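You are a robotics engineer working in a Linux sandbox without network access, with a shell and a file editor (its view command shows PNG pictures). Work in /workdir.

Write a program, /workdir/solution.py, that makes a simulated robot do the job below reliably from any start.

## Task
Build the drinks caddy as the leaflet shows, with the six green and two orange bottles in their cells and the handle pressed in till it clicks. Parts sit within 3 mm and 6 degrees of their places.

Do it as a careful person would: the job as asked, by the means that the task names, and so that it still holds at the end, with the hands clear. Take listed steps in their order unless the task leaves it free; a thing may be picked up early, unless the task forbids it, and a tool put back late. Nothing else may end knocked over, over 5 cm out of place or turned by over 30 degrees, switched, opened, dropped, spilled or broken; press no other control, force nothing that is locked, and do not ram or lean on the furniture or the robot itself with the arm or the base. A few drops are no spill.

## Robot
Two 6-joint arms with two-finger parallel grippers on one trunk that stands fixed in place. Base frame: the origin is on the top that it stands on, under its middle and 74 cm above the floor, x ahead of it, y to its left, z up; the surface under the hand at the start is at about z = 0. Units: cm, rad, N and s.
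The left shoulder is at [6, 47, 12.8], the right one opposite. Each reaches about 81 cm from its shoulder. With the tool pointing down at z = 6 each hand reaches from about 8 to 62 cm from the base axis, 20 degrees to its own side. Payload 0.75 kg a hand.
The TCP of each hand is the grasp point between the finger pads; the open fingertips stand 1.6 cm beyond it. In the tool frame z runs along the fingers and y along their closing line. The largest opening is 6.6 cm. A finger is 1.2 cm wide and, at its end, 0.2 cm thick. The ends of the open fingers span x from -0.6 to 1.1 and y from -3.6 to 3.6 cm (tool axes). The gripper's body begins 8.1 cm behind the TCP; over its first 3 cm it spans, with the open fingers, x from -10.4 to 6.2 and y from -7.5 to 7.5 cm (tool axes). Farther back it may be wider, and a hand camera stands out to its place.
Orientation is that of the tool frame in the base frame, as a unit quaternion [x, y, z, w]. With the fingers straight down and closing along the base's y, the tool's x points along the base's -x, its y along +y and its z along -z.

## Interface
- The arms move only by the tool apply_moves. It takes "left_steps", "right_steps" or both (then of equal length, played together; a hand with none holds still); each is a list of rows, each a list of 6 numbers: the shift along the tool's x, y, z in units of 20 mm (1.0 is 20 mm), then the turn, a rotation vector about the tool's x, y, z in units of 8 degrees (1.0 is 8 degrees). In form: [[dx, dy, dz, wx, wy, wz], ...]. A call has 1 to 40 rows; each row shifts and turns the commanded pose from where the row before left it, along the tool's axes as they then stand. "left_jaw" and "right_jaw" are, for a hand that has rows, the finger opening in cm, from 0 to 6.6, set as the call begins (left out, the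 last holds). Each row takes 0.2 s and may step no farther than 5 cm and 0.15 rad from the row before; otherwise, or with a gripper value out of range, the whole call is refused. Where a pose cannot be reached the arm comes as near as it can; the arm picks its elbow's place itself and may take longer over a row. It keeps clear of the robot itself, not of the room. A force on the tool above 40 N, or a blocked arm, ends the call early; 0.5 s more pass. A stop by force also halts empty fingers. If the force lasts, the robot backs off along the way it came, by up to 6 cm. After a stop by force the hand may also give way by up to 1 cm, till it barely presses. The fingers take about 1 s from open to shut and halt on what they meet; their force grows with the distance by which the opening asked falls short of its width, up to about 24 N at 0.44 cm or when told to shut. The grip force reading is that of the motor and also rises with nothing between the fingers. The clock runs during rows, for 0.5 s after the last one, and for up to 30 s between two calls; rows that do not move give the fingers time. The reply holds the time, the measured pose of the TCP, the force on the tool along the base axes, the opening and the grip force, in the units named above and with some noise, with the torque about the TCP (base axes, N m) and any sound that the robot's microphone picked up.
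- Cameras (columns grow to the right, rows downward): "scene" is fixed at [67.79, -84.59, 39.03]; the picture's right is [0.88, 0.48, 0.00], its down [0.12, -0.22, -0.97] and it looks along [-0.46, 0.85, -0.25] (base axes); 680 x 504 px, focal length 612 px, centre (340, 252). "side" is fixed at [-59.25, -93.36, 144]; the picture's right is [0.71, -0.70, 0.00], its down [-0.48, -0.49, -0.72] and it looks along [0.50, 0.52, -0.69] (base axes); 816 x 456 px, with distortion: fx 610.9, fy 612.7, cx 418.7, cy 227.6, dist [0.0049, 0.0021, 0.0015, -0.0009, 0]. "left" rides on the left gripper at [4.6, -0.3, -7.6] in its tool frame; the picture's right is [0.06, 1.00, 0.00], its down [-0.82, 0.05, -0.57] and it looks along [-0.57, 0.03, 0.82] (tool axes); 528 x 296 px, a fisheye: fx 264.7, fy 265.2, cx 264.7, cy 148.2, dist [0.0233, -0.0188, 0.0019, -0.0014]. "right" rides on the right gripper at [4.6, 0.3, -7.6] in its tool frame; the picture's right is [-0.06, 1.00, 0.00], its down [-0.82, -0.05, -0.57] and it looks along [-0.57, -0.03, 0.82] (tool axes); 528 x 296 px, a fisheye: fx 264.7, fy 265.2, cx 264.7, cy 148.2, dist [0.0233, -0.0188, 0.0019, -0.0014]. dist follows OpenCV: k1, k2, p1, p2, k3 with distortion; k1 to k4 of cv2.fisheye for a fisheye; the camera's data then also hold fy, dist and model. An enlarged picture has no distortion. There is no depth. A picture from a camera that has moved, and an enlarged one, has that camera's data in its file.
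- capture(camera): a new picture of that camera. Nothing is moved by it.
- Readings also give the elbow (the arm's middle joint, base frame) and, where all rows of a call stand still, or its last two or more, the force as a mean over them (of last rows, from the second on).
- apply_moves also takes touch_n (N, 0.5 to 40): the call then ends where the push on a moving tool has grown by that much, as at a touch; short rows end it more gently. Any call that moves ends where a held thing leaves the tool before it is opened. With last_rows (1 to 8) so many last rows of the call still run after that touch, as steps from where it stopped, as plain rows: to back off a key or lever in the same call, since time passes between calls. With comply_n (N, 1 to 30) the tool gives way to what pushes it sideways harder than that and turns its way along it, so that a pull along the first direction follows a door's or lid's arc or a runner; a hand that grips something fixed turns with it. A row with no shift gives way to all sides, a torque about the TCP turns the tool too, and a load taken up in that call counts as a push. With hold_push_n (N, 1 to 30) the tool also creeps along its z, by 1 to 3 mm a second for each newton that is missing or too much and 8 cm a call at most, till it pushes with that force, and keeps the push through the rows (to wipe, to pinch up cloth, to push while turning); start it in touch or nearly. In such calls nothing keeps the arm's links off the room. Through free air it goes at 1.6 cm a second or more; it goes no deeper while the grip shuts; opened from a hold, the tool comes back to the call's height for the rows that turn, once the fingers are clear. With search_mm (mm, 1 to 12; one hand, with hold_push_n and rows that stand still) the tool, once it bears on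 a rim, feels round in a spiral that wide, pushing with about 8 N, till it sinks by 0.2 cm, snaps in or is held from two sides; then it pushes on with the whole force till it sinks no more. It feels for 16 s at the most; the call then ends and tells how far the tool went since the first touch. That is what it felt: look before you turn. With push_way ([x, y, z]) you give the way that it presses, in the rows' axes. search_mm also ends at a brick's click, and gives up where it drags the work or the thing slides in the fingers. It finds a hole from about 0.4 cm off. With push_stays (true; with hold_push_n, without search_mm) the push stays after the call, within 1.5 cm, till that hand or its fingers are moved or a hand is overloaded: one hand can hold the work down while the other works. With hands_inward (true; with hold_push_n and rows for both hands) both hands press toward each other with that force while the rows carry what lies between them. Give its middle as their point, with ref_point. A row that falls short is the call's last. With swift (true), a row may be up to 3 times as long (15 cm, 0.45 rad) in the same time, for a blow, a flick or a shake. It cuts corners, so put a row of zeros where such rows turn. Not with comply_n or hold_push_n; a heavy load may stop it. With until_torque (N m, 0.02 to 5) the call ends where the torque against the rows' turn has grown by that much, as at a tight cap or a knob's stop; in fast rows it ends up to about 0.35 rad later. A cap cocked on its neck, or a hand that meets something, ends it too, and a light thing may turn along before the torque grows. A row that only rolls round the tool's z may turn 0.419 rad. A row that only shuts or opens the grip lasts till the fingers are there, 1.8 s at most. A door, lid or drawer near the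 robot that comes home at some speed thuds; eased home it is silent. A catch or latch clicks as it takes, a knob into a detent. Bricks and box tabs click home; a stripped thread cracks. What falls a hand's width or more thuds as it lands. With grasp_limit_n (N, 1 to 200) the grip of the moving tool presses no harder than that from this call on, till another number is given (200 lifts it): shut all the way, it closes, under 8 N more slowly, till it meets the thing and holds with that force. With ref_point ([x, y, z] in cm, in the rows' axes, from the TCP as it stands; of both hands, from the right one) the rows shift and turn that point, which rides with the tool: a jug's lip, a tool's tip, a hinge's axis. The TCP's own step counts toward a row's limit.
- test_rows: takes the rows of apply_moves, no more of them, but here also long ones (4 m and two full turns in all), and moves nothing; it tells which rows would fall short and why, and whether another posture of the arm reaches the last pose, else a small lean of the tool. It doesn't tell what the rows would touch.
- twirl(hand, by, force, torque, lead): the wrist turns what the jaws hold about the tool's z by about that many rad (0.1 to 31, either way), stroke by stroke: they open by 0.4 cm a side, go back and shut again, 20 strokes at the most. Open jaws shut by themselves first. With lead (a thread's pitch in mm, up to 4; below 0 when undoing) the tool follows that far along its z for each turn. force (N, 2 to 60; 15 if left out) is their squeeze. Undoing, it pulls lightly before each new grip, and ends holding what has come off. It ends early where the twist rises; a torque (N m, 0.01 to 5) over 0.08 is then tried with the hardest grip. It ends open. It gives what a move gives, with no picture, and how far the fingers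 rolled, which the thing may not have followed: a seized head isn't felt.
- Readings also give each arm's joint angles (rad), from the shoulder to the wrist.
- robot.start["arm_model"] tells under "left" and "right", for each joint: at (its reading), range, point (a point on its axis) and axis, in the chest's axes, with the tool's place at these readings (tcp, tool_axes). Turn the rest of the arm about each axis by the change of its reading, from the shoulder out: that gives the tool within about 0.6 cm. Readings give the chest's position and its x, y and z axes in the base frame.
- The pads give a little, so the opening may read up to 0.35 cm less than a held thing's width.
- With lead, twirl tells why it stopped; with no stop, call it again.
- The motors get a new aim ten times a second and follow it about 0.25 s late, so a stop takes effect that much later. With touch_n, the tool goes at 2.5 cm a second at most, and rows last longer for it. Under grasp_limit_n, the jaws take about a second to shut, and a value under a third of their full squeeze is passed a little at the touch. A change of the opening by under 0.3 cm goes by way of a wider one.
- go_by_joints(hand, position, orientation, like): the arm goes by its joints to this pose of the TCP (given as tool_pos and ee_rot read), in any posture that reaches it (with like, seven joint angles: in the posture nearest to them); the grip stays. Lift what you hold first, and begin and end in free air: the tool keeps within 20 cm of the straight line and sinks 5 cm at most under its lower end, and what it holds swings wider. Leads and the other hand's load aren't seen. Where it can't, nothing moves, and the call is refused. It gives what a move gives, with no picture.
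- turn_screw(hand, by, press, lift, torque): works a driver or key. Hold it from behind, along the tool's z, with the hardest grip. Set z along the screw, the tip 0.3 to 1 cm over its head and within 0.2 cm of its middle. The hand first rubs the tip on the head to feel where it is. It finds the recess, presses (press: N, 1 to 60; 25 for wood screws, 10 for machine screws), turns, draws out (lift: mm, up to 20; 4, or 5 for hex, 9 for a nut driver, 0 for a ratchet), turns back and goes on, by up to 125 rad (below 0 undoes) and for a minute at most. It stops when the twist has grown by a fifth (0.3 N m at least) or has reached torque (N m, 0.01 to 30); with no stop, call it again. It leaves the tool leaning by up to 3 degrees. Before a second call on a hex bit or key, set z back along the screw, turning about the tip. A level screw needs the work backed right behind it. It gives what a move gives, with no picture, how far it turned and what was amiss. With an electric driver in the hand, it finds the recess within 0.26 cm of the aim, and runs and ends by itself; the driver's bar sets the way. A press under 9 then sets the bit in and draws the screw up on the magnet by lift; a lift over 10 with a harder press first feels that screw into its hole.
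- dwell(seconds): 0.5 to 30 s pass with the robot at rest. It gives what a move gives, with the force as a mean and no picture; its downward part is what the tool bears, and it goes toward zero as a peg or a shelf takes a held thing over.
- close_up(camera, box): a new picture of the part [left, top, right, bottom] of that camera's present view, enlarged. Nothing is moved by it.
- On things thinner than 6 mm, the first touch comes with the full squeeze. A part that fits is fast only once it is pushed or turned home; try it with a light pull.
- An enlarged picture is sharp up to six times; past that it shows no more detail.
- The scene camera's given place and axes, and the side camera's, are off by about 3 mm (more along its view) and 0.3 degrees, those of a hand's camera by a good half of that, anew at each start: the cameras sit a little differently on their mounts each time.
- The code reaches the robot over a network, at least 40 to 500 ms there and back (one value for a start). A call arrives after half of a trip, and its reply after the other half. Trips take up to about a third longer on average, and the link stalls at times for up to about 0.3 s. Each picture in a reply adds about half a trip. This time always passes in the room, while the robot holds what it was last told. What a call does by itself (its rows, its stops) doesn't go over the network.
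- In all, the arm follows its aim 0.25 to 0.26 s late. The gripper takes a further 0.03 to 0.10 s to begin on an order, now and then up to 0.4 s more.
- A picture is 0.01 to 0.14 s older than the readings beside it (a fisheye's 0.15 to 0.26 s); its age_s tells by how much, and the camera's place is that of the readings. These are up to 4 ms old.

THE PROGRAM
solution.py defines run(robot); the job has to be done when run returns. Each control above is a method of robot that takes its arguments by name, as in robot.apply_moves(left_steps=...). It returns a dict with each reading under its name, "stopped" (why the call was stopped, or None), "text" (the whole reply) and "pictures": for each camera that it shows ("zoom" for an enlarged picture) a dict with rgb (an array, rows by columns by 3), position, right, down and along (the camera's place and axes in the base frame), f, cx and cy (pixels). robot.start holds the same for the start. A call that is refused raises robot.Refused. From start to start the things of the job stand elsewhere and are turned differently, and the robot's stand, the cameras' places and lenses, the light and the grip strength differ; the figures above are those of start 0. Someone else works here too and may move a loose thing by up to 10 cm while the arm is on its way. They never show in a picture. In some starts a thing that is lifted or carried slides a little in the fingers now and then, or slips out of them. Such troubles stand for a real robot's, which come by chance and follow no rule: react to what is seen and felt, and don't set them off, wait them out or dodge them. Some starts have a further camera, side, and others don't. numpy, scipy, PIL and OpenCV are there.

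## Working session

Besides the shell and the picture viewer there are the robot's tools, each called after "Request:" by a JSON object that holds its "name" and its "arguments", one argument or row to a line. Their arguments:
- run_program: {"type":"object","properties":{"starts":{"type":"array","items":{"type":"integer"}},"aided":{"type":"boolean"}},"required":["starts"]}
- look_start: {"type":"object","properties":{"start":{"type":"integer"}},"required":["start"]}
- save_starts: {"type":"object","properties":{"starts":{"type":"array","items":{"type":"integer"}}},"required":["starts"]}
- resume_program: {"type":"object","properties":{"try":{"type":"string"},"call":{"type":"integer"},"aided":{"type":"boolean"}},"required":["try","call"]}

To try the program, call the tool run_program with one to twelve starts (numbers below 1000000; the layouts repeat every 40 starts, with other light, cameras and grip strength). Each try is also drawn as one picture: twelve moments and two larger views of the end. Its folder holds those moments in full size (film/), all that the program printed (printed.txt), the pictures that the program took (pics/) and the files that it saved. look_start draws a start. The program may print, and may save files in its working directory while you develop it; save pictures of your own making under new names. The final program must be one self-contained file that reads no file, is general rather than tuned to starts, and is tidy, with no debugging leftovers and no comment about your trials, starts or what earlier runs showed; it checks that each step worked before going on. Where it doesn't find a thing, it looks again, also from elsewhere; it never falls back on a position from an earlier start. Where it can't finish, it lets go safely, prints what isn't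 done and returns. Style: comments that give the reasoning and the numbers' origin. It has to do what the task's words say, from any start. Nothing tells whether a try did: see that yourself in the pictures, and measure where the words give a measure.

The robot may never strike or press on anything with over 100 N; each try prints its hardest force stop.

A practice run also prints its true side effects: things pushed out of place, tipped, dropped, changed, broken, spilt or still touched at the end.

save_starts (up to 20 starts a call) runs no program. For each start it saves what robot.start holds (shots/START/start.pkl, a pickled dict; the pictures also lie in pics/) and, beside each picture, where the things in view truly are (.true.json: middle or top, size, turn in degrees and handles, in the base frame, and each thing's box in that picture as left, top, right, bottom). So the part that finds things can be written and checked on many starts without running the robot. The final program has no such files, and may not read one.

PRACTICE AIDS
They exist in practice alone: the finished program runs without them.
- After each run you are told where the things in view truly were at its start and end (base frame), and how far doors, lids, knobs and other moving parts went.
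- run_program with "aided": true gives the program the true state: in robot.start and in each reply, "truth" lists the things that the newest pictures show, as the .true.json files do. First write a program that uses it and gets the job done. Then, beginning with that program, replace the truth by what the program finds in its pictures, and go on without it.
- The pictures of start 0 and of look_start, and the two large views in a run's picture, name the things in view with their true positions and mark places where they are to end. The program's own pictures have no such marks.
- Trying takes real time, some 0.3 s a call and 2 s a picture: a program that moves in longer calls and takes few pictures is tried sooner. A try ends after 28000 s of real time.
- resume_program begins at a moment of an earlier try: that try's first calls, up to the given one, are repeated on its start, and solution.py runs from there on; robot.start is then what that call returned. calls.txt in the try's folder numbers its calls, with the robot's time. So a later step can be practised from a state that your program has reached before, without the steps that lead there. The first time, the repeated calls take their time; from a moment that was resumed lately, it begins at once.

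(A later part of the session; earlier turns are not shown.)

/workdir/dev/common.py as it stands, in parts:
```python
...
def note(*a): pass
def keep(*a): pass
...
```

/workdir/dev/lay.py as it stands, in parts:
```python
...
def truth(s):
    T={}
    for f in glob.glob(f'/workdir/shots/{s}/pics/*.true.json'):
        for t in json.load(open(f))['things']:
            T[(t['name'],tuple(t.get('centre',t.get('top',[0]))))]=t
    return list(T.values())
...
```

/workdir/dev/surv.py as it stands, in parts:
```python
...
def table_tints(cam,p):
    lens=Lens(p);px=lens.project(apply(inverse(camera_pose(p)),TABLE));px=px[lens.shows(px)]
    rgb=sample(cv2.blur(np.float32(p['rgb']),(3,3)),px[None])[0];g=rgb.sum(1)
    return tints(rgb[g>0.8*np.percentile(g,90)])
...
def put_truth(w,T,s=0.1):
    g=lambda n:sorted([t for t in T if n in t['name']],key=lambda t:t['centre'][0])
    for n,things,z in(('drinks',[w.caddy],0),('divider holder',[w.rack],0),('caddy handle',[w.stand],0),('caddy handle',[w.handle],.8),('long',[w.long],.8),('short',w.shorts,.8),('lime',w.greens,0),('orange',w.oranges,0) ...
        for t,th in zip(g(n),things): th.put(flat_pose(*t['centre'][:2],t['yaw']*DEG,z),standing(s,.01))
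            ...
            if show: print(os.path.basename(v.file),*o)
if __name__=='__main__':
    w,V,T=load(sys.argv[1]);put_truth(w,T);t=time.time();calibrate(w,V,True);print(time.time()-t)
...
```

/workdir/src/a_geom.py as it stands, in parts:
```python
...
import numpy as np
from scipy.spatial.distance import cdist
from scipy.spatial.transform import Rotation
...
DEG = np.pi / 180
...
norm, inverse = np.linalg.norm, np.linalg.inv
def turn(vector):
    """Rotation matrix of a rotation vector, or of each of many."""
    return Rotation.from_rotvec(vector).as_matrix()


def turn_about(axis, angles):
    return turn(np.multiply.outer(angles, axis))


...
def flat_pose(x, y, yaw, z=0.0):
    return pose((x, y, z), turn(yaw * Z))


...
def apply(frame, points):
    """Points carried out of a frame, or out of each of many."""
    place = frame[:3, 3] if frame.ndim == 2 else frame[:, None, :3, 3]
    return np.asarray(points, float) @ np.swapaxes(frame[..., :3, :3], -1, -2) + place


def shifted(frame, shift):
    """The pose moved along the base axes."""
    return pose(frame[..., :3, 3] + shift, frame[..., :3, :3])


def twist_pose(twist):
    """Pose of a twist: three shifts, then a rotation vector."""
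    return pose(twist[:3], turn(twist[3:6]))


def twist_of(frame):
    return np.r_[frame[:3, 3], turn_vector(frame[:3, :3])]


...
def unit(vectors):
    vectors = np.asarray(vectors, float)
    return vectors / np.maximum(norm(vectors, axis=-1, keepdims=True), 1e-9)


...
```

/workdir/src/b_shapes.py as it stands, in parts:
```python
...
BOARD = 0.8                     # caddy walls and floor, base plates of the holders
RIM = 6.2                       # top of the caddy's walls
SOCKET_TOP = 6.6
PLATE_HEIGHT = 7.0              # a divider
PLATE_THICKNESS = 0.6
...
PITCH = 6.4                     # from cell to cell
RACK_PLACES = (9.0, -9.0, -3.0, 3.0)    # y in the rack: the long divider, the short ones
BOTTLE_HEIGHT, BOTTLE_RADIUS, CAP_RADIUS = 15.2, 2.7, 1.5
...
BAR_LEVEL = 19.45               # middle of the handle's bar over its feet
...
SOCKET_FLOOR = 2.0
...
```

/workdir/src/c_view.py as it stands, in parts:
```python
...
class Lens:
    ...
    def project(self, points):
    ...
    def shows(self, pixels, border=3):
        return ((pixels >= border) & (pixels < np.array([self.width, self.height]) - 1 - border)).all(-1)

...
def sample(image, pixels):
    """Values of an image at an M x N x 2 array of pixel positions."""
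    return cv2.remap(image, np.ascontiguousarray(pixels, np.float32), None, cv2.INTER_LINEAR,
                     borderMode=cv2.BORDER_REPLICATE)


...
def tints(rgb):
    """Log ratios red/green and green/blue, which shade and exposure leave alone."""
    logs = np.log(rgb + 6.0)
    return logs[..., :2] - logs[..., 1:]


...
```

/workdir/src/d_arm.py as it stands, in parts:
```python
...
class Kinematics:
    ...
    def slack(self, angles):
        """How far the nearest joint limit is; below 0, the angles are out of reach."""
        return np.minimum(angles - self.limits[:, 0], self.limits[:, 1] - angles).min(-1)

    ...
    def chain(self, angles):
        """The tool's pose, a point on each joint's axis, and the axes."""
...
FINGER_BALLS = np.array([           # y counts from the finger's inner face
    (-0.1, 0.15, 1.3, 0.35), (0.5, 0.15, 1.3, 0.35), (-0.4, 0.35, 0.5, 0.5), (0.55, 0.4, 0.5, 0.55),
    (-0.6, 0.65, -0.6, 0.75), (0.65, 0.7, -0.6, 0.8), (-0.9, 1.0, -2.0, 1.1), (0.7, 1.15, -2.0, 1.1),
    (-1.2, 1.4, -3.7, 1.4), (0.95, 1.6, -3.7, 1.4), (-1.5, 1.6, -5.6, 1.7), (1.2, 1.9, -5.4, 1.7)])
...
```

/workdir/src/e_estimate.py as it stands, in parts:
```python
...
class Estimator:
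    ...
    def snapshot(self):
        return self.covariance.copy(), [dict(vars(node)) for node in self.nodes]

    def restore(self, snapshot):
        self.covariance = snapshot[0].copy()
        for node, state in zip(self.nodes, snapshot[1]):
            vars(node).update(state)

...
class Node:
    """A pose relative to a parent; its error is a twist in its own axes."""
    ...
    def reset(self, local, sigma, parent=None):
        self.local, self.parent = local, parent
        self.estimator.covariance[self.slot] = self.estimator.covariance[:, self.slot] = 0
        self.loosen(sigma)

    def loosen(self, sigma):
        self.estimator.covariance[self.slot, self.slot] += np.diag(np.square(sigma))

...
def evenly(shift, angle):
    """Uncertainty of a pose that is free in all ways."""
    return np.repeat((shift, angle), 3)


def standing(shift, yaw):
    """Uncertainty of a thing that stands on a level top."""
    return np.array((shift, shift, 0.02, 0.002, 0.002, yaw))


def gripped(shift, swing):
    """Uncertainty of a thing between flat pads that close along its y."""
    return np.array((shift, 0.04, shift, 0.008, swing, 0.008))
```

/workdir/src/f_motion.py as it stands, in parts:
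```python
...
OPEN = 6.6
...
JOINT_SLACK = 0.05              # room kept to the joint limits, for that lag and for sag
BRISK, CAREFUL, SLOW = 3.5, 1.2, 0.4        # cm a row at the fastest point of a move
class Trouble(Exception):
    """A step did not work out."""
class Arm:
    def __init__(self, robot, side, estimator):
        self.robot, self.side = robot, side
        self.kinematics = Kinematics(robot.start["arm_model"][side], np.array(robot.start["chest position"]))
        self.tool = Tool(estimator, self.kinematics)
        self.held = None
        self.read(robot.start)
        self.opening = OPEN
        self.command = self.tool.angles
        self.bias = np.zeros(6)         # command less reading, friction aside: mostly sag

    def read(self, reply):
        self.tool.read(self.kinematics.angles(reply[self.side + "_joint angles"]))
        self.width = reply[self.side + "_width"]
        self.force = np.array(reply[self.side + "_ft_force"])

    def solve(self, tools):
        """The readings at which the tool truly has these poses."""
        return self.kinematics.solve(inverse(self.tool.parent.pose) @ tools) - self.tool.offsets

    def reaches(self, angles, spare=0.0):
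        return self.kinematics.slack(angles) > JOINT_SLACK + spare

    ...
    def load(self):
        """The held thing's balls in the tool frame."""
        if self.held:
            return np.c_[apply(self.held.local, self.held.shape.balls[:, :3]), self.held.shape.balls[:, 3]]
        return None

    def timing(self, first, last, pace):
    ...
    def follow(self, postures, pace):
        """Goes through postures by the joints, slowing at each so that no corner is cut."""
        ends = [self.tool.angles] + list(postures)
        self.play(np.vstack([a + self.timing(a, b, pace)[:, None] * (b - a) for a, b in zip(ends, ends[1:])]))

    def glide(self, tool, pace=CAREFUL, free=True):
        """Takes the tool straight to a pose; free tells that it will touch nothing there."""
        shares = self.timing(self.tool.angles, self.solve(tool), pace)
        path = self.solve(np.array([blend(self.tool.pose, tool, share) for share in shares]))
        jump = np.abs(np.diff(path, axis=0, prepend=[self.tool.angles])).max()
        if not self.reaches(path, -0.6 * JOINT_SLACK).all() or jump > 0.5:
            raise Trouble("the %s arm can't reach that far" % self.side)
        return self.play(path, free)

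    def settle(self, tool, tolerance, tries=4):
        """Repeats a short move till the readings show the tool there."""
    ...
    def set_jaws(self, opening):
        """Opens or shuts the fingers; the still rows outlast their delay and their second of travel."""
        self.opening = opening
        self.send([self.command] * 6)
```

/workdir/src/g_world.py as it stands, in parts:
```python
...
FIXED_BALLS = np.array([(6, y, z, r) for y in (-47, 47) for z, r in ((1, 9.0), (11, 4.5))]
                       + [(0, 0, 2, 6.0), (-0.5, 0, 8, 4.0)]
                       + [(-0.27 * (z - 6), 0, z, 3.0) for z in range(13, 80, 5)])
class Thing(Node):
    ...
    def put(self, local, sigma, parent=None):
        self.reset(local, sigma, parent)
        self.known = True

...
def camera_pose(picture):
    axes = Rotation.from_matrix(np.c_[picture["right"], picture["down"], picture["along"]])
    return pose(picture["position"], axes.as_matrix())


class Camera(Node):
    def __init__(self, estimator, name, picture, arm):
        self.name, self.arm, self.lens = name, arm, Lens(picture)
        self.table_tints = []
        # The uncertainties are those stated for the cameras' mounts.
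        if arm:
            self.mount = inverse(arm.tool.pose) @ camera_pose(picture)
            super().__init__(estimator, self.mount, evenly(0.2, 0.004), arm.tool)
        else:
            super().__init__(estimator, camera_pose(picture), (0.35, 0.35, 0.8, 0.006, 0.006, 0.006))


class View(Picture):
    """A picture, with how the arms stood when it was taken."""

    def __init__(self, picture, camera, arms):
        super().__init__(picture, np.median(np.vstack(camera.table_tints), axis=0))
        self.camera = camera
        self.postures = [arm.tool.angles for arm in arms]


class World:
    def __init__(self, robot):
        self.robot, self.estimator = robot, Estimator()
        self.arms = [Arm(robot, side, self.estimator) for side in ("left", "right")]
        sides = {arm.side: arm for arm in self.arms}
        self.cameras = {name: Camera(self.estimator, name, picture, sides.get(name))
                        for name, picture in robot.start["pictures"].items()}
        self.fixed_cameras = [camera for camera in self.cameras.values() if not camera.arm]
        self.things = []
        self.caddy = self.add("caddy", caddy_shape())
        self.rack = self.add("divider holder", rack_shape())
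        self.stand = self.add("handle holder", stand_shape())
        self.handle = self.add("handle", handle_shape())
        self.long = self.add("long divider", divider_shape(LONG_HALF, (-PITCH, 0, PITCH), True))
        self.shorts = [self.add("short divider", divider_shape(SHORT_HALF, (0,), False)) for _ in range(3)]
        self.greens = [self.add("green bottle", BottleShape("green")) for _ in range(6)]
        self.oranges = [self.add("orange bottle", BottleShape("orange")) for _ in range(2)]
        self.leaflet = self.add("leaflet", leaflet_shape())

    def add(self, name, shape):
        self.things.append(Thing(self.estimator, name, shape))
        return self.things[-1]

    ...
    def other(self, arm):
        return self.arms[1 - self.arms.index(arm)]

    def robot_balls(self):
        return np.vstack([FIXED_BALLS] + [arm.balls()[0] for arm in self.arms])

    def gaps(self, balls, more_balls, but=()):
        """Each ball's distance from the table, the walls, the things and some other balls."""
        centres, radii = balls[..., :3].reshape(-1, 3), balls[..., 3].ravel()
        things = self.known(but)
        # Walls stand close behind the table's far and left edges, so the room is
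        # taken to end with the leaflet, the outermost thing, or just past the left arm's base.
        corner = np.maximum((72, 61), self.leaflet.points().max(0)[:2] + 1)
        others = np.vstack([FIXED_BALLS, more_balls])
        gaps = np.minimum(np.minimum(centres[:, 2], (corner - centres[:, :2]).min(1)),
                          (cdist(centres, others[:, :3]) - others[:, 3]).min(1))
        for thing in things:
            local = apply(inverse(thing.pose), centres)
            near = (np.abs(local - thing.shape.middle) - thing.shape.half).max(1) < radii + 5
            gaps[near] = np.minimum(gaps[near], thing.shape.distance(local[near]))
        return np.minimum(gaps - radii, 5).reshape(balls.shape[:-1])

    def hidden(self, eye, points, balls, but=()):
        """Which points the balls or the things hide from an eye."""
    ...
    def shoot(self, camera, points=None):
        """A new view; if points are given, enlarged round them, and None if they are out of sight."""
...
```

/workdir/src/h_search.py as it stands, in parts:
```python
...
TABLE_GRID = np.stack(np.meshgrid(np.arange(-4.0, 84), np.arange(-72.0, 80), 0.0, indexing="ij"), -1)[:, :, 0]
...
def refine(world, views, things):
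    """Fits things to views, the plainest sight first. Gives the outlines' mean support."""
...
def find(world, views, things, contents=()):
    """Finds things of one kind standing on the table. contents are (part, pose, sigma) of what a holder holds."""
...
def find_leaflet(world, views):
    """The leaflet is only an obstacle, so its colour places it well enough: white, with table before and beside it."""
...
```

```bash
cd /workdir && python3 - <<'E'
s=open('/workdir/src/f_motion.py').read()
s=s.replace('''        self.held = None
        self.read''','''        self.held = None
        self.hold = Node(estimator, pose(), evenly(0, 0), self.tool)    # how the held thing has slid
        self.read''')
s=s.replace('''            return np.c_[apply(self.held.local, self.held.shape.balls[:, :3]), self.held.shape.balls[:, 3]]
        return None
''','''            return moved_balls(self.hold.local @ self.held.local, self.held.shape.balls)
        return None

    def holding_at(self, frame):
        """The tool pose that gives the held thing this pose."""
        return frame @ inverse(self.hold.local @ self.held.local)
''')
open('/workdir/src/f_motion.py','w').write(s)
s=open('/workdir/src/a_geom.py').read()
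s=s.replace('''def shifted(''','''def moved_balls(frame, balls):
    return np.c_[apply(frame, balls[:, :3]), balls[:, 3]]


def shifted(''').replace("return pose((x, y, z), turn(yaw * Z))","return pose((x, y, z), turn_about(Z, yaw))")
open('/workdir/src/a_geom.py','w').write(s)
s=open('/workdir/src/g_world.py').read()
s=s.replace('''            super().__init__(estimator, camera_pose(picture), (0.35, 0.35, 0.8, 0.006, 0.006, 0.006))
''','''            super().__init__(estimator, camera_pose(picture), (0.35, 0.35, 0.8, 0.006, 0.006, 0.006))

    def learn_tint(self, picture):
        """Notes the table's tint: that of the lightest spots where the table lies between the arms."""
        spots = np.array(list(itertools.product(range(10, 50, 2), range(-46, 48, 2), [0])))
        pixels = self.lens.project(apply(inverse(camera_pose(picture)), spots))
        pixels = pixels[self.lens.shows(pixels)]
        if len(pixels):
            rgb = sample(cv2.blur(np.float32(picture["rgb"]), (3, 3)), pixels[None])[0]
            self.table_tints.append(tints(rgb[rgb.sum(1) >= 0.8 * np.percentile(rgb.sum(1), 90)]))
''')
open('/workdir/src/g_world.py','w').write(s)
E
cat >> src/h_search.py <<'E'


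def find_missing(world, views):
    """Looks for every thing whose place isn't known; the caddy first, as it calibrates the cameras best."""
    in_stand = [(world.handle, pose(BOARD * Z), (0.2, 0.05, 0.02, 0.015, 0.002, 0.005))]
    in_rack = [(plate, pose((0, y, BOARD)), (0.15, 0.05, 0.02, 0.02, 0.002, 0.008))
               for plate, y in zip([world.long] + world.shorts, RACK_PLACES)]
    for things, contents in (([world.caddy], []), ([world.stand], in_stand), ([world.rack], in_rack),
                             (world.greens, []), (world.oranges, [])):
        if not all(thing.known for thing in things):
            find(world, views, things, [entry for entry in contents if not entry[0].known])
    if not world.leaflet.known:
        find_leaflet(world, views)


def track(world, views, thing, loose, sigmas):
    """Refits a thing that may have shifted at the loose node, and gives its outline's support.

    The sigmas widen; a wider one is believed only where it fits clearly better.
    """
    before, best, after = world.estimator.snapshot(), -1.0, None
    for sigma in sigmas:
        world.estimator.restore(before)
        loose.loosen(sigma)
        support = refine(world, views, [thing])
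        note('  track', thing.name, sigma[0], support)  #DEV
        if support > best + 0.06:
            best, after = support, world.estimator.snapshot()
    world.estimator.restore(after)
    return best
E
cat > src/i_plan.py <<'E'


# --------------------------------------------------------------------------
# Planning: ways through the clutter, grips, and posts to watch from
# --------------------------------------------------------------------------

LEVERS = np.array([45, 40, 35, 22, 22, 14])     # about how far a radian of each joint moves the hand, cm
NO_BALLS = np.zeros((0, 4))
BACK_OFF = pose(-5.0 * Z)                       # where the tool stands before a grip and after letting go


def effort(first, second):
    return norm((second - first) * LEVERS, axis=-1)


def postures_near(arm, angles, count, spread, rng):
    """Postures above and around a given one; a held thing stays upright in them."""
    tool = arm.tool.parent.pose @ arm.kinematics.chain(angles + arm.tool.offsets)[0]
    inward = unit((arm.kinematics.shoulder - tool[:3, 3]) * (1, 1, 0))
    size, up, back, stray = rng.random((4, count, 1))
    shift = spread * size * (up * Z + 0.7 * back ** 2 * inward + 0.5 * stray * rng.normal(size=(count, 3)))
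    near = arm.solve(pose(tool[:3, 3] + shift, turn(size * stray * rng.normal(size=(count, 1)) * Z) @ tool[:3, :3]))
    if not arm.held:
        near[::2] = (angles + spread * size * (0.5 * stray * rng.normal(size=(count, 6)) - np.eye(6)[1]) / LEVERS)[::2]
    return np.vstack([angles, near[arm.reaches(near)]])


def route(world, arm, goal):
    """Postures that lead to the goal by a short way with room to spare; None if there is no way."""
    ends, rng = np.array([arm.tool.angles, goal]), np.random.default_rng(0)
    others, load, opening = world.other(arm).balls()[0], arm.load(), max(arm.width, arm.opening)

    def room(angles):
        return world.gaps(arm.balls(angles, opening, load), others, [arm.held]).min(1)

    end_room = room(ends)

    def cost(first, second):
        length = effort(first, second)
        path = np.linspace(first, second, 2 + int(length / 1.5))
        gaps = room(path)
        # Only next to an end may the way be as tight as that end is.
        if (gaps < np.minimum(0.8, (end_room - 0.25 + 0.05 * effort(path[:, None], ends)).min(1))).any():
            return np.inf
        strain = 2 * np.maximum(3.5 - gaps, 0) ** 2
        if arm.held:
            upright = (arm.kinematics.chain(path)[0] @ arm.held.local)[:, 2, 2]
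            strain += 30 * np.maximum(0.95 - upright, 0)
        return length * (1 + strain.mean())

    for count, spread in ((40, 25), (160, 40)):
        outs, ins = (postures_near(arm, end, count, spread, rng) for end in ends)
        legs = np.add.outer([cost(ends[0], via) for via in outs], [cost(via, goal) for via in ins])
        legs[1:] += 4                   # each stop on the way costs a little
        legs[:, 1:] += 4
        bounds = legs + effort(outs[:, None], ins)
        best, vias = np.inf, None
        # Raised vias are likelier to see each other, so they are tried sooner.
        heights = np.add.outer(*(arm.kinematics.chain(side)[0][:, 2, 3] for side in (outs, ins)))
        for index in np.r_[0, np.argsort(bounds, None)[:count], np.argsort(bounds - 3 * heights, None)[:2 * count]]:
            a, b = np.unravel_index(index, bounds.shape)
            if bounds[a, b] < best:
                total = legs[a, b] + cost(outs[a], ins[b])
                if total < best:
                    best, vias = total, [outs[a]] * bool(a) + [ins[b]] * bool(b) + [goal]
        if vias:
            note('  route', arm.side, len(vias), best, effort(*ends), end_room, min(room(np.linspace(a, b, 30)).min() for a, b in zip([ends[0]] + vias, vias)))  #DEV
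            return vias
    return None


class Handling:
    """How a kind of part is held."""

    def __init__(self, grips, width, opening, lift):
        """grips: (place in the part, roll about its x, lean in the fingers' plane in degrees, cost)."""
        self.grips = np.array([pose(place, turn(roll * DEG * X) @ turn((180 - lean) * DEG * Y))
                               for place, roll, lean, _ in grips])
        self.costs = np.array([cost + (lean / 30) ** 2 for _, _, lean, cost in grips])
        self.width, self.opening, self.lift = width, opening, lift


# A divider is pinched at its top edge, beside the middle, where the crossing one will be.
PLATE_HANDLING = Handling([((x, 0, PLATE_HEIGHT - 0.7), 0, lean, abs(x) - 2.4)
                           for x in (-2.4, 2.4, -3.8, 3.8) for lean in range(-50, 51, 10)], PLATE_THICKNESS, 3.2, 3.5)
# A bottle hangs by its cap, which leaves room for the fingers among full cells.
BOTTLE_HANDLING = Handling([((0, 0, BOTTLE_HEIGHT - 0.6), 0, lean, 0.5 * (lean < 0))
                            for lean in range(-80, 81, 10)], 2 * CAP_RADIUS, 5.6, 3.0)
# The handle is held in the middle of its bar, from above or, for more reach, from the side.
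HANDLE_HANDLING = Handling([((0, 0, BAR_LEVEL), roll, lean, 0.5 * bool(roll))
                            for roll in (0, -90, 90) for lean in range(-40, 41, 10)], 1.9, 5.0, 5.0)


def grip_costs(world, arm, part, frame, rise):
    """How awkward each grip is on a part at this pose, and lifted from it by rise.

    Gives the costs and, for each, the best of the turns that leave the part looking the same.
    """
    handling = part.handling
    turns = flat_pose(0, 0, np.arange(0, 2 * np.pi - 0.01, part.shape.period))
    tools = ((frame @ turns)[:, None] @ handling.grips).reshape(-1, 4, 4)
    angles = np.array([arm.solve(station) for station in (tools, tools @ BACK_OFF, shifted(tools, rise * Z))])
    able = arm.reaches(angles, 0.04).all(0) & (np.ptp(angles, axis=0).max(1) < 1.0)
    costs = np.full(len(tools), np.inf)
    if able.any():
        angles = angles[:, able]
        balls = arm.balls(angles.reshape(-1, 6), handling.opening).reshape(3, able.sum(), -1, 4)
        gaps = world.gaps(balls, NO_BALLS, [part]).min(0)
        own = part.shape.distance(apply(inverse(frame), balls[0, ..., :3])) - balls[0, ..., 3]
        body = gaps[:, 2 * len(FINGER_BALLS):].min(1)
        strain = (np.maximum(3 - body, 0) ** 2 + 4 * np.maximum(1 - gaps.min(1), 0)
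                  + 10 * np.maximum(0.35 - arm.kinematics.slack(angles).min(0), 0)
                  + 0.3 * np.abs(angles[0, :, 3]) + 0.15 * np.abs(angles[0, :, 5]))
        costs[able] = np.where((np.minimum(gaps, own).min(1) > 0.2) & (body > 0.5), strain, np.inf)
    costs = costs.reshape(len(turns), -1)
    return costs.min(0), turns[costs.argmin(0)]


def pointing(bearing, lean):
    """Tool axes with the camera facing along a bearing and the fingers leaning that way from straight down."""
    return turn_about(Z, bearing) @ turn_about(Y, np.pi - lean)


def lookouts(world, arm, groups, busy, but):
    """Postures from which a hand's camera sees each group of points, best first.

    busy holds the other arm's balls at each station of its work, first where it is to be watched.
    """
    camera, target = world.cameras[arm.side], np.mean([points.mean(0) for points in groups], axis=0)
    toward = target - arm.kinematics.shoulder
    aside, slope, distance = np.array(list(itertools.product(
        np.arange(-75, 76, 15) * DEG, np.arange(20, 66, 15) * DEG, (32, 40, 50, 62)))).T
    # The view is widest 21 degrees off the fingers' axis, level with their tips.
    axes = pointing(np.arctan2(toward[1], toward[0]) + aside, (90 - 21) * DEG - slope)
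    sight = axes @ turn(-21 * DEG * Y)[:, 2]
    angles = arm.solve(pose(target - distance[:, None] * sight - axes @ camera.local[:3, 3], axes))
    angles = np.vstack([arm.tool.angles, angles[arm.reaches(angles, 0.05)]])
    balls = arm.balls(angles, OPEN)
    free = world.gaps(balls, np.vstack(busy) + (0, 0, 0, 3)).min(1) > 3
    eyes = arm.tool.parent.pose @ arm.kinematics.chain(angles + arm.tool.offsets)[0] @ camera.local
    scores = []
    for posture, eye, own in zip(angles[free], eyes[free], balls[free]):
        shares = [(camera.lens.shows(camera.lens.project(apply(inverse(eye), points)))
                   & ~world.hidden(eye[:3, 3], points, np.vstack([own, busy[0], FIXED_BALLS]), but)).mean()
                  for points in groups]
        scores.append(np.prod(shares) ** (1 / len(groups)) - 0.008 * norm(eye[:3, 3] - target)
                      - 0.01 * np.sqrt(effort(posture, arm.tool.angles)))
    note('  lookouts', len(scores), max(scores, default=-9.0))  #DEV
    return angles[free][np.argsort(scores)[::-1]]
E
cat > src/j_build.py <<'E'


# --------------------------------------------------------------------------
# The job
# --------------------------------------------------------------------------

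# Where a hand looks round from, above everything on the table: distance from
# its shoulder, and the bearings of the arm and of the camera toward the middle.
SURVEY_HEIGHT = 34
SURVEY = ((38, 55, 30), (27, 80, 75), (24, 40, 30), (11, 0, 80), (11, 0, 35), (11, 0, -5))


class Seat:
    """Where a part is to be set down: a pose in the caddy, or on the table, and how deep it goes in."""

    def __init__(self, parent, local, depth):
        self.parent, self.local, self.depth = parent, local, depth

    @property
    def pose(self):
        return self.parent.pose @ self.local if self.parent else self.local

    def turned(self, turning):
        return Seat(self.parent, self.local @ turning, self.depth)


class Move:
    """The best way for one arm to bring a part to a seat, from the grips' costs at both ends."""

    def __init__(self, arm, part, seat, taking, leaving):
        costs = part.handling.costs + taking[0] + leaving[0]
        best = costs.argmin()
        self.arm, self.part, self.cost = arm, part, costs[best]
        self.grip, self.turning = part.handling.grips[best], taking[1][best]
        self.place, self.seat = seat, seat.turned(leaving[1][best])

    def grip_pose(self):
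        return self.part.pose @ self.turning @ self.grip


HOVER = 1.5                     # height over a seat's mouth at which a part is lined up


class Builder:
    def __init__(self, robot):
        self.world = world = World(robot)
        for parts, handling in (([world.long] + world.shorts, PLATE_HANDLING), ([world.handle], HANDLE_HANDLING),
                                (world.greens + world.oranges, BOTTLE_HANDLING)):
            for part in parts:
                part.handling = handling

    # ---- looking

    def survey_postures(self, arm):
        inward = -np.sign(arm.kinematics.shoulder[1]) * DEG
        return [arm.kinematics.solve(pose(turn(inward * waist * Z) @ (reach, 0, SURVEY_HEIGHT - arm.kinematics.shoulder[2]),
                                          pointing(inward * bearing, 0.0))) for reach, waist, bearing in SURVEY]

    def survey(self):
        world, shots = self.world, []

        def capture(camera):
            picture = world.robot.capture(camera=camera.name)["pictures"][camera.name]
            camera.learn_tint(picture)
            shots.append((camera, picture, [arm.tool.angles for arm in world.arms]))

        for arm in world.arms:
            reach = (arm.tool.pose[:3, 3] - arm.kinematics.shoulder) * (1, 1, 0)
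            arm.glide(shifted(arm.tool.pose, max(0, 31 - arm.tool.pose[2, 3]) * Z - unit(reach) * max(0, norm(reach) - 42)), BRISK)
        for arm in world.arms:
            for posture in self.survey_postures(arm):
                arm.follow([posture], BRISK)
                capture(world.cameras[arm.side])
        for camera in world.fixed_cameras:
            capture(camera)
        views = []
        for camera, picture, postures in shots:
            views.append(View(picture, camera, world.arms))
            views[-1].postures = postures
        find_missing(world, views)
        self.record('survey')  #DEV

    def record(self, what):  #DEV
        keep('state', what, [(t.name, t.known, t.pose) for t in self.world.things], {n: c.pose for n, c in self.world.cameras.items()}, self.world.robot_balls())  #DEV

    def views_of(self, points, cameras=None):
        views = [self.world.shoot(camera, points) for camera in cameras or self.world.cameras.values()]
        return [view for view in views if view]

    # ---- moving

    def travel(self, arm, goal):
        if effort(arm.tool.angles, goal) < 0.3:
            return
        if not arm.reaches(goal, -0.6 * JOINT_SLACK):
            raise Trouble("the %s arm can't reach that far" % arm.side)
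        vias = route(self.world, arm, goal)
        if not vias:
            raise Trouble("there is no free way for the %s arm" % arm.side)
        arm.follow(vias, BRISK)

    def park(self, arm):
        self.travel(arm, self.survey_postures(arm)[-2])

    def watch(self, move):
        """Posts the other hand where its camera will see the part over its seat."""
        world, arm, part = self.world, move.arm, move.part
        hover = shifted(move.seat.pose, (move.seat.depth + HOVER) * Z)
        stations = arm.solve(np.array([hover @ move.grip, move.seat.pose @ move.grip, move.grip_pose(),
                                       move.grip_pose() @ BACK_OFF]))
        stations = np.vstack([stations, np.linspace(stations[0], stations[3], 6)[1:-1], arm.tool.angles])
        busy = arm.balls(stations, part.handling.width, moved_balls(inverse(move.grip), part.shape.balls))
        groups = [apply(hover, part.shape.balls[:, :3]), world.caddy.points()[::6]]
        watcher = world.other(arm)
        watcher.opening = OPEN
        for posture in lookouts(world, watcher, groups, busy, [part, world.caddy])[:4]:
            with contextlib.suppress(Trouble):
                return self.travel(watcher, posture)
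        self.park(watcher)

    def take(self, move):
        world, arm, part = self.world, move.arm, move.part
        arm.opening = OPEN
        self.travel(arm, arm.solve(move.grip_pose() @ BACK_OFF))
        views = self.views_of(part.points())
        refine(world, views, [thing for thing in (world.caddy, part.parent) if thing])
        support = track(world, views, part, part, (standing(0.03, 0.002), standing(1.0, 0.1)))
        self.record('before ' + part.name)  #DEV
        if support < 0.3:
            raise Trouble("the %s isn't where it was" % part.name)
        arm.opening = part.handling.opening
        arm.glide(move.grip_pose() @ pose(-2.8 * Z))
        arm.glide(move.grip_pose())
        arm.settle(move.grip_pose(), 0.15)
        slid = twist_of(inverse(arm.tool.pose) @ move.grip_pose()) * (1, 0, 1, 0, 1, 0)
        arm.set_jaws(0.0)
        note('grip', part.name, arm.width, slid, twist_of(inverse(arm.tool.pose) @ move.grip_pose()))  #DEV
        if not -0.45 < arm.width - part.handling.width < 0.3:
            raise Trouble("the fingers missed the " + part.name)
        arm.hold.reset(twist_pose(slid), gripped(0.15, 0.02), arm.tool)
        part.put(inverse(move.grip), evenly(0, 0), arm.hold)
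        arm.held = part
        arm.glide(shifted(arm.tool.pose, part.handling.lift * Z))

    def check_load(self, arm, seat, nudge):
        """Measures the held part and the caddy against each other in all cameras."""
        world, part = self.world, arm.held
        views = self.views_of(np.vstack([part.points(), world.caddy.points()[::6]]) if seat.parent else part.points())
        if seat.parent:
            track(world, views, world.caddy, world.caddy, (standing(nudge, nudge / 12), standing(1.5, 0.1)))
        support = track(world, views, part, arm.hold, (gripped(0.05, 0.01), gripped(0.8, 0.15)))
        self.record('load ' + part.name)  #DEV
        note('  miss', self.miss(arm, seat), 'hold', twist_of(arm.hold.local) / evenly(1, DEG))  #DEV
        return support

    def miss(self, arm, seat):  #DEV
        return twist_of(inverse(seat.pose) @ arm.held.pose) / evenly(1, DEG)  #DEV

    def lower(self, arm, seat, heights):
        """Lowers the held part through heights over its seat till something bears it; gives the height reached."""
        for height in heights:
            reply = arm.glide(arm.holding_at(shifted(seat.pose, height * Z)), SLOW, height > seat.depth + 0.15)
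            reached = (inverse(seat.pose) @ arm.held.pose)[2, 3]
            note('  lower', height, self.miss(arm, seat), arm.force, [l for l in reply['text'].split('\n') if not l.startswith(('left', 'right', 'chest', 't:'))])  #DEV
            if reached > height + 0.45:
                break
        return reached

    def leave(self, move):
        world, arm, part, seat = self.world, move.arm, move.part, move.seat
        self.travel(arm, arm.solve(arm.holding_at(shifted(seat.pose, (seat.depth + HOVER) * Z))))
        for attempt in range(3):
            self.check_load(arm, seat, 0.2 if attempt else 0.03)
            arm.settle(arm.holding_at(shifted(seat.pose, (seat.depth + HOVER) * Z)), 0.2, 2)
            heights = np.r_[seat.depth + np.array([1.0, 0.6, 0.25]), np.arange(seat.depth - 0.6, 0.3, -0.9), -0.3, -0.6]
            if self.lower(arm, seat, heights) < 0.5:
                break
            self.check_load(arm, seat, 0.2)  #DEV
            if part is world.handle:  #DEV
                self.lower(arm, seat, [self.miss(arm, seat)[2] - 1.0])  #DEV
                self.lower(arm, seat, [self.miss(arm, seat)[2] - 1.6])  #DEV
                break  #DEV
            arm.glide(arm.holding_at(shifted(seat.pose, (seat.depth + HOVER) * Z)))
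        else:
            raise Trouble("the %s won't go in" % part.name)
        self.check_load(arm, seat, 0.2)
        arm.set_jaws(part.handling.opening)
        arm.held = None
        if seat.parent:
            part.put(seat.local, (0.1, 0.1, 0.05, 0.015, 0.015, 0.005), seat.parent)
        else:
            part.put(flat_pose(*part.pose[:2, 3], 0), standing(0.4, 0))
        arm.glide(arm.tool.pose @ BACK_OFF)

    def carry_out(self, move):
        note('MOVE', move.part.name, move.arm.side, move.cost, move.part.pose[:2, 3], move.seat.pose[:2, 3], move.grip[:3, 3], move.grip[:3, 2])  #DEV
        self.watch(move)
        self.take(move)
        self.leave(move)

    # ---- choosing

    def direct_moves(self, parts, seats):
        """For each part and seat, the better arm's move."""
        world = self.world
        taking = {(arm, part): grip_costs(world, arm, part, part.pose, part.handling.lift)
                  for arm in world.arms for part in parts}
        leaving = {(arm, seat): grip_costs(world, arm, parts[0], seat.pose, seat.depth + HOVER)
                   for arm in world.arms for seat in seats}
        moves = [[min((Move(arm, part, seat, taking[arm, part], leaving[arm, seat]) for arm in world.arms),
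                      key=lambda move: move.cost) for seat in seats] for part in parts]
        return moves, taking, leaving

    def relay(self, parts, seats, taking, leaving):
        """The move that sets a bottle down on the table where an arm can go on with it to a seat."""
        world, options = self.world, []
        spots = TABLE_GRID[14:56:2, 40:104:2].reshape(-1, 3)
        column = np.array([(0, 0, z, BOTTLE_RADIUS) for z in (3, 8, 14)])
        room = world.gaps(np.pad(spots, ((0, 0), (0, 1)))[:, None] + column, NO_BALLS, floor=False).min(1)
        stretch = np.max([norm(spots - arm.kinematics.shoulder * (1, 1, 0), axis=1) for arm in world.arms], axis=0)
        merit = np.where(room > 2, 2 * room - stretch, -np.inf)
        for _ in range(8):
            if np.isinf(merit.max()):
                break
            spot = Seat(None, pose(spots[merit.argmax()]), 0.0)
            merit[norm(spots - spot.pose[:3, 3], axis=1) < 7] = -np.inf
            there = {arm: grip_costs(world, arm, parts[0], spot.pose, parts[0].handling.lift) for arm in world.arms}
            onward = min(Move(arm, parts[0], seat, there[arm], leaving[arm, seat]).cost for arm, seat in leaving)
            for arm, part in taking:
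                move = Move(arm, part, spot, taking[arm, part], there[arm])
                move.cost += onward
                options.append(move)
        return min(options, key=lambda move: move.cost, default=None)

    def next_move(self, parts, seats):
        moves, taking, leaving = self.direct_moves(parts, seats)
        costs = np.array([[move.cost for move in row] for row in moves])
        bottles = parts[0].handling is BOTTLE_HANDLING
        limit = 8.0 if bottles else 50.0
        paired = [moves[a][b] for a, b in zip(*linear_sum_assignment(np.minimum(costs, limit))) if costs[a, b] < limit]
        note('costs', costs.min(1), costs.min(0))  #DEV
        if paired:
            # The seat farthest from its arm comes first, before nearer parts stand in the way.
            return max(paired, key=lambda move: norm(move.seat.pose[:3, 3] - move.arm.kinematics.shoulder))
        move = self.relay(parts, seats, taking, leaving) if bottles else None
        if not move or np.isinf(move.cost):
            raise Trouble("no arm can bring a %s to its place" % parts[0].name)
        return move

    def steps(self):
        world = self.world
        caddy = world.caddy
        end = 1 if caddy.pose[1, 0] < 0 else -1
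        cells = [Seat(caddy, pose((end * x * PITCH, y * PITCH, BOARD)), PLATE_HEIGHT)
                 for x in (-1.5, -0.5, 0.5, 1.5) for y in (-0.5, 0.5)]
        return [([world.long], [Seat(caddy, pose(BOARD * Z), RIM - BOARD)]),
                (list(world.shorts), [Seat(caddy, flat_pose(x, 0, np.pi / 2, BOARD), PLATE_HEIGHT) for x in (-PITCH, 0, PITCH)]),
                (list(world.greens), cells[:6]), (list(world.oranges), cells[6:]),
                ([world.handle], [Seat(caddy, pose(SOCKET_FLOOR * Z), SOCKET_TOP - SOCKET_FLOOR)])]

    def build(self):
        self.survey()
        for parts, seats in self.steps():
            while parts:
                move = self.next_move(parts, seats)
                self.carry_out(move)
                if move.place in seats:
                    parts.remove(move.part)
                    seats.remove(move.place)
        for arm in self.world.arms:
            self.park(arm)


def run(robot):
    try:
        Builder(robot).build()
    except Trouble as trouble:
        print("Not done:", trouble)
E
python3 - <<'E'
s=open('/workdir/src/a_geom.py').read()
s=s.replace("from scipy.spatial.distance","from scipy.optimize import linear_sum_assignment\nfrom scipy.spatial.distance")
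open('/workdir/src/a_geom.py','w').write(s)
s=open('/workdir/src/g_world.py').read()
s=s.replace("def gaps(self, balls, more_balls, but=()):","def gaps(self, balls, more_balls, but=(), floor=True):").replace("np.minimum(centres[:, 2], (corner","np.minimum(centres[:, 2] if floor else np.inf, (corner")
open('/workdir/src/g_world.py','w').write(s)
E
cat > dev/plansim.py <<'E'
"""Runs the planning on an ideal robot with true places (no vision, no physics)."""
from surv import *
import common
class Ideal:
    def __init__(s,n):
        s.start=pickle.load(open(f'shots/{n}/start.pkl','rb'));s.rows=0
def send(self,commands):
    self.robot.rows+=len(commands)+3;self.command=commands[-1];return {'text':''}
def play(self,path,free=True):
    T=self.kinematics.chain(np.vstack([self.tool.angles,path]))[0];st=np.array([twist_of(x) for x in inverse(T[:-1])@T[1:]])
    assert norm(st[:,:3],axis=1).max()<4.3 and norm(st[:,3:],axis=1).max()<.125
    self.send(list(path));self.tool.read(path[-1]);self.width=self.opening or self.width;return {'text':''}
def jaws(self,o): self.opening=o;self.width=o or B.cur.handling.width
Arm.send=send;Arm.play=play;Arm.set_jaws=jaws
common.refine=common.track=lambda *a,**k:1.
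class B(Builder):
    def views_of(s,*a,**k): return []
    def survey(s):
        w=s.world;put_truth(w,s.T);w.leaflet.put(flat_pose(*s.leaf,0),standing(0,0))
    def carry_out(s,m):
        B.cur=m.part;s.out.append('%s%s%d:%.0f'%(m.part.name[0] if m.seat.parent else '>',m.arm.side[0].upper(),round(np.degrees(np.arcsin(m.grip[0,2]))),m.cost));super().carry_out(m)
if __name__=='__main__':
  for n in map(int,[a for a in sys.argv[1:] if a!='-v']):
    N=[];common.note=print if '-v' in sys.argv else lambda *a:N.append(a)
    r=Ideal(n);b=B(r);b.T=truth(n);b.out=[];t=time.time()
    put_truth(b.world,b.T);P=np.vstack([x.points() for x in [b.world.long,b.world.rack]]);S=b.world.stand.points()
    y=max(38,P[:,1].max()-12);b.leaf=(max(66,P[:,0].max()+12,S[S[:,1]>y-23][:,0].max(initial=0)+11),y)
    try: b.build();res='ok'
    except Trouble as e: res='FAIL '+str(e)
    print(n,res,' '.join(b.out),'| %ds cpu %ds'%(r.rows*.2,time.time()-t),'gap %.1f'%min([a[-1] for a in N if a[0]=='  route']+[9]),'look %.2f'%min([a[-1] for a in N if a[0]=='  lookouts']+[9]),flush=True)
E
export OMP_NUM_THREADS=1 OPENBLAS_NUM_THREADS=1; python3 dev/plansim.py 0 1 2 3 > /tmp/o1 & python3 dev/plansim.py 4 5 6 7; wait; cat /tmp/o1
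```

```text
4 FAIL no arm can bring a handle to its place lL0:0 sL20:1 sL10:1 sL10:1 gR40:3 gR40:2 gR30:1 gL0:0 gL40:2 gL20:1 oR30:1 oR20:1 | 487s cpu 16s gap 1.0 look -0.29
5 FAIL no arm can bring a handle to its place lL0:0 sL30:2 sL0:2 sL20:1 gR40:2 gR40:2 gR30:1 gR30:1 gR20:0 gL20:1 oR10:0 oR0:0 | 442s cpu 14s gap 0.9 look -0.19
6 ok lL0:0 sL10:1 sL10:1 sL10:1 gR50:3 gR40:3 gL0:0 gL30:1 gL30:1 gL50:7 oR40:2 oR30:1 hL40:3 | 477s cpu 15s gap 1.0 look -0.20
7 FAIL no arm can bring a handle to its place lL0:0 sL10:1 sL10:1 sL10:1 gR50:4 gR40:2 gR30:1 gL0:0 gL40:2 gL30:1 oR20:1 oL10:0 | 455s cpu 15s gap 1.0 look -0.23
0 ok lL0:0 sL20:1 sL20:1 sL10:1 gR50:3 gR40:2 gR30:1 gL10:0 gL40:2 gL20:0 oR30:1 oR20:1 hL40:2 | 532s cpu 17s gap 1.0 look -0.11
1 ok lL0:0 sL20:1 sL10:1 sL10:1 gR40:2 gR30:1 gR20:1 gR20:0 gR10:0 gL30:2 oR0:0 oR0:0 hR40:2 | 480s cpu 21s gap 0.9 look -0.19
2 FAIL no arm can bring a short divider to its place lL10:0 sL10:2 sL10:1 | 108s cpu 3s gap 1.5 look 0.17
3 FAIL there is no free way for the left arm lL0:0 sL10:1 sL10:1 sL20:1 gR50:7 gR30:1 gR30:1 gR30:1 gL20:1 gL0:0 | 387s cpu 20s gap 1.0 look -0.17
```

```bash
cd /workdir && ls && wc -l src/* dev/*
```

```text
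dev
pics
runs
shots
solution.py
src
start0
view
    91 src/a_geom.py
   237 src/b_shapes.py
   238 src/c_view.py
    82 src/d_arm.py
   115 src/e_estimate.py
   130 src/f_motion.py
   174 src/g_world.py
   128 src/h_search.py
   149 src/i_plan.py
   278 src/j_build.py
    47 dev/base0.py
    16 dev/bottleprof.py
    20 dev/build.py
    28 dev/cal1.py
    11 dev/cal2.py
    48 dev/cal3.py
     6 dev/cal4.py
  1275 dev/cal_006_start0.pkl
  1288 dev/cal_006_start10.pkl
  1260 dev/cal_006_start9.pkl
    26 dev/colstat.py
    25 dev/common.py
    19 dev/det.py
    36 dev/dims.py
    43 dev/dims2.py
     5 dev/fr.py
    19 dev/ground.py
    15 dev/lay.py
    18 dev/log.py
    16 dev/mont.py
    24 dev/plan_view.py
    30 dev/plansim.py
    33 dev/reach.py
    49 dev/surv.py
    16 dev/x_survey.py
  5995 total
```

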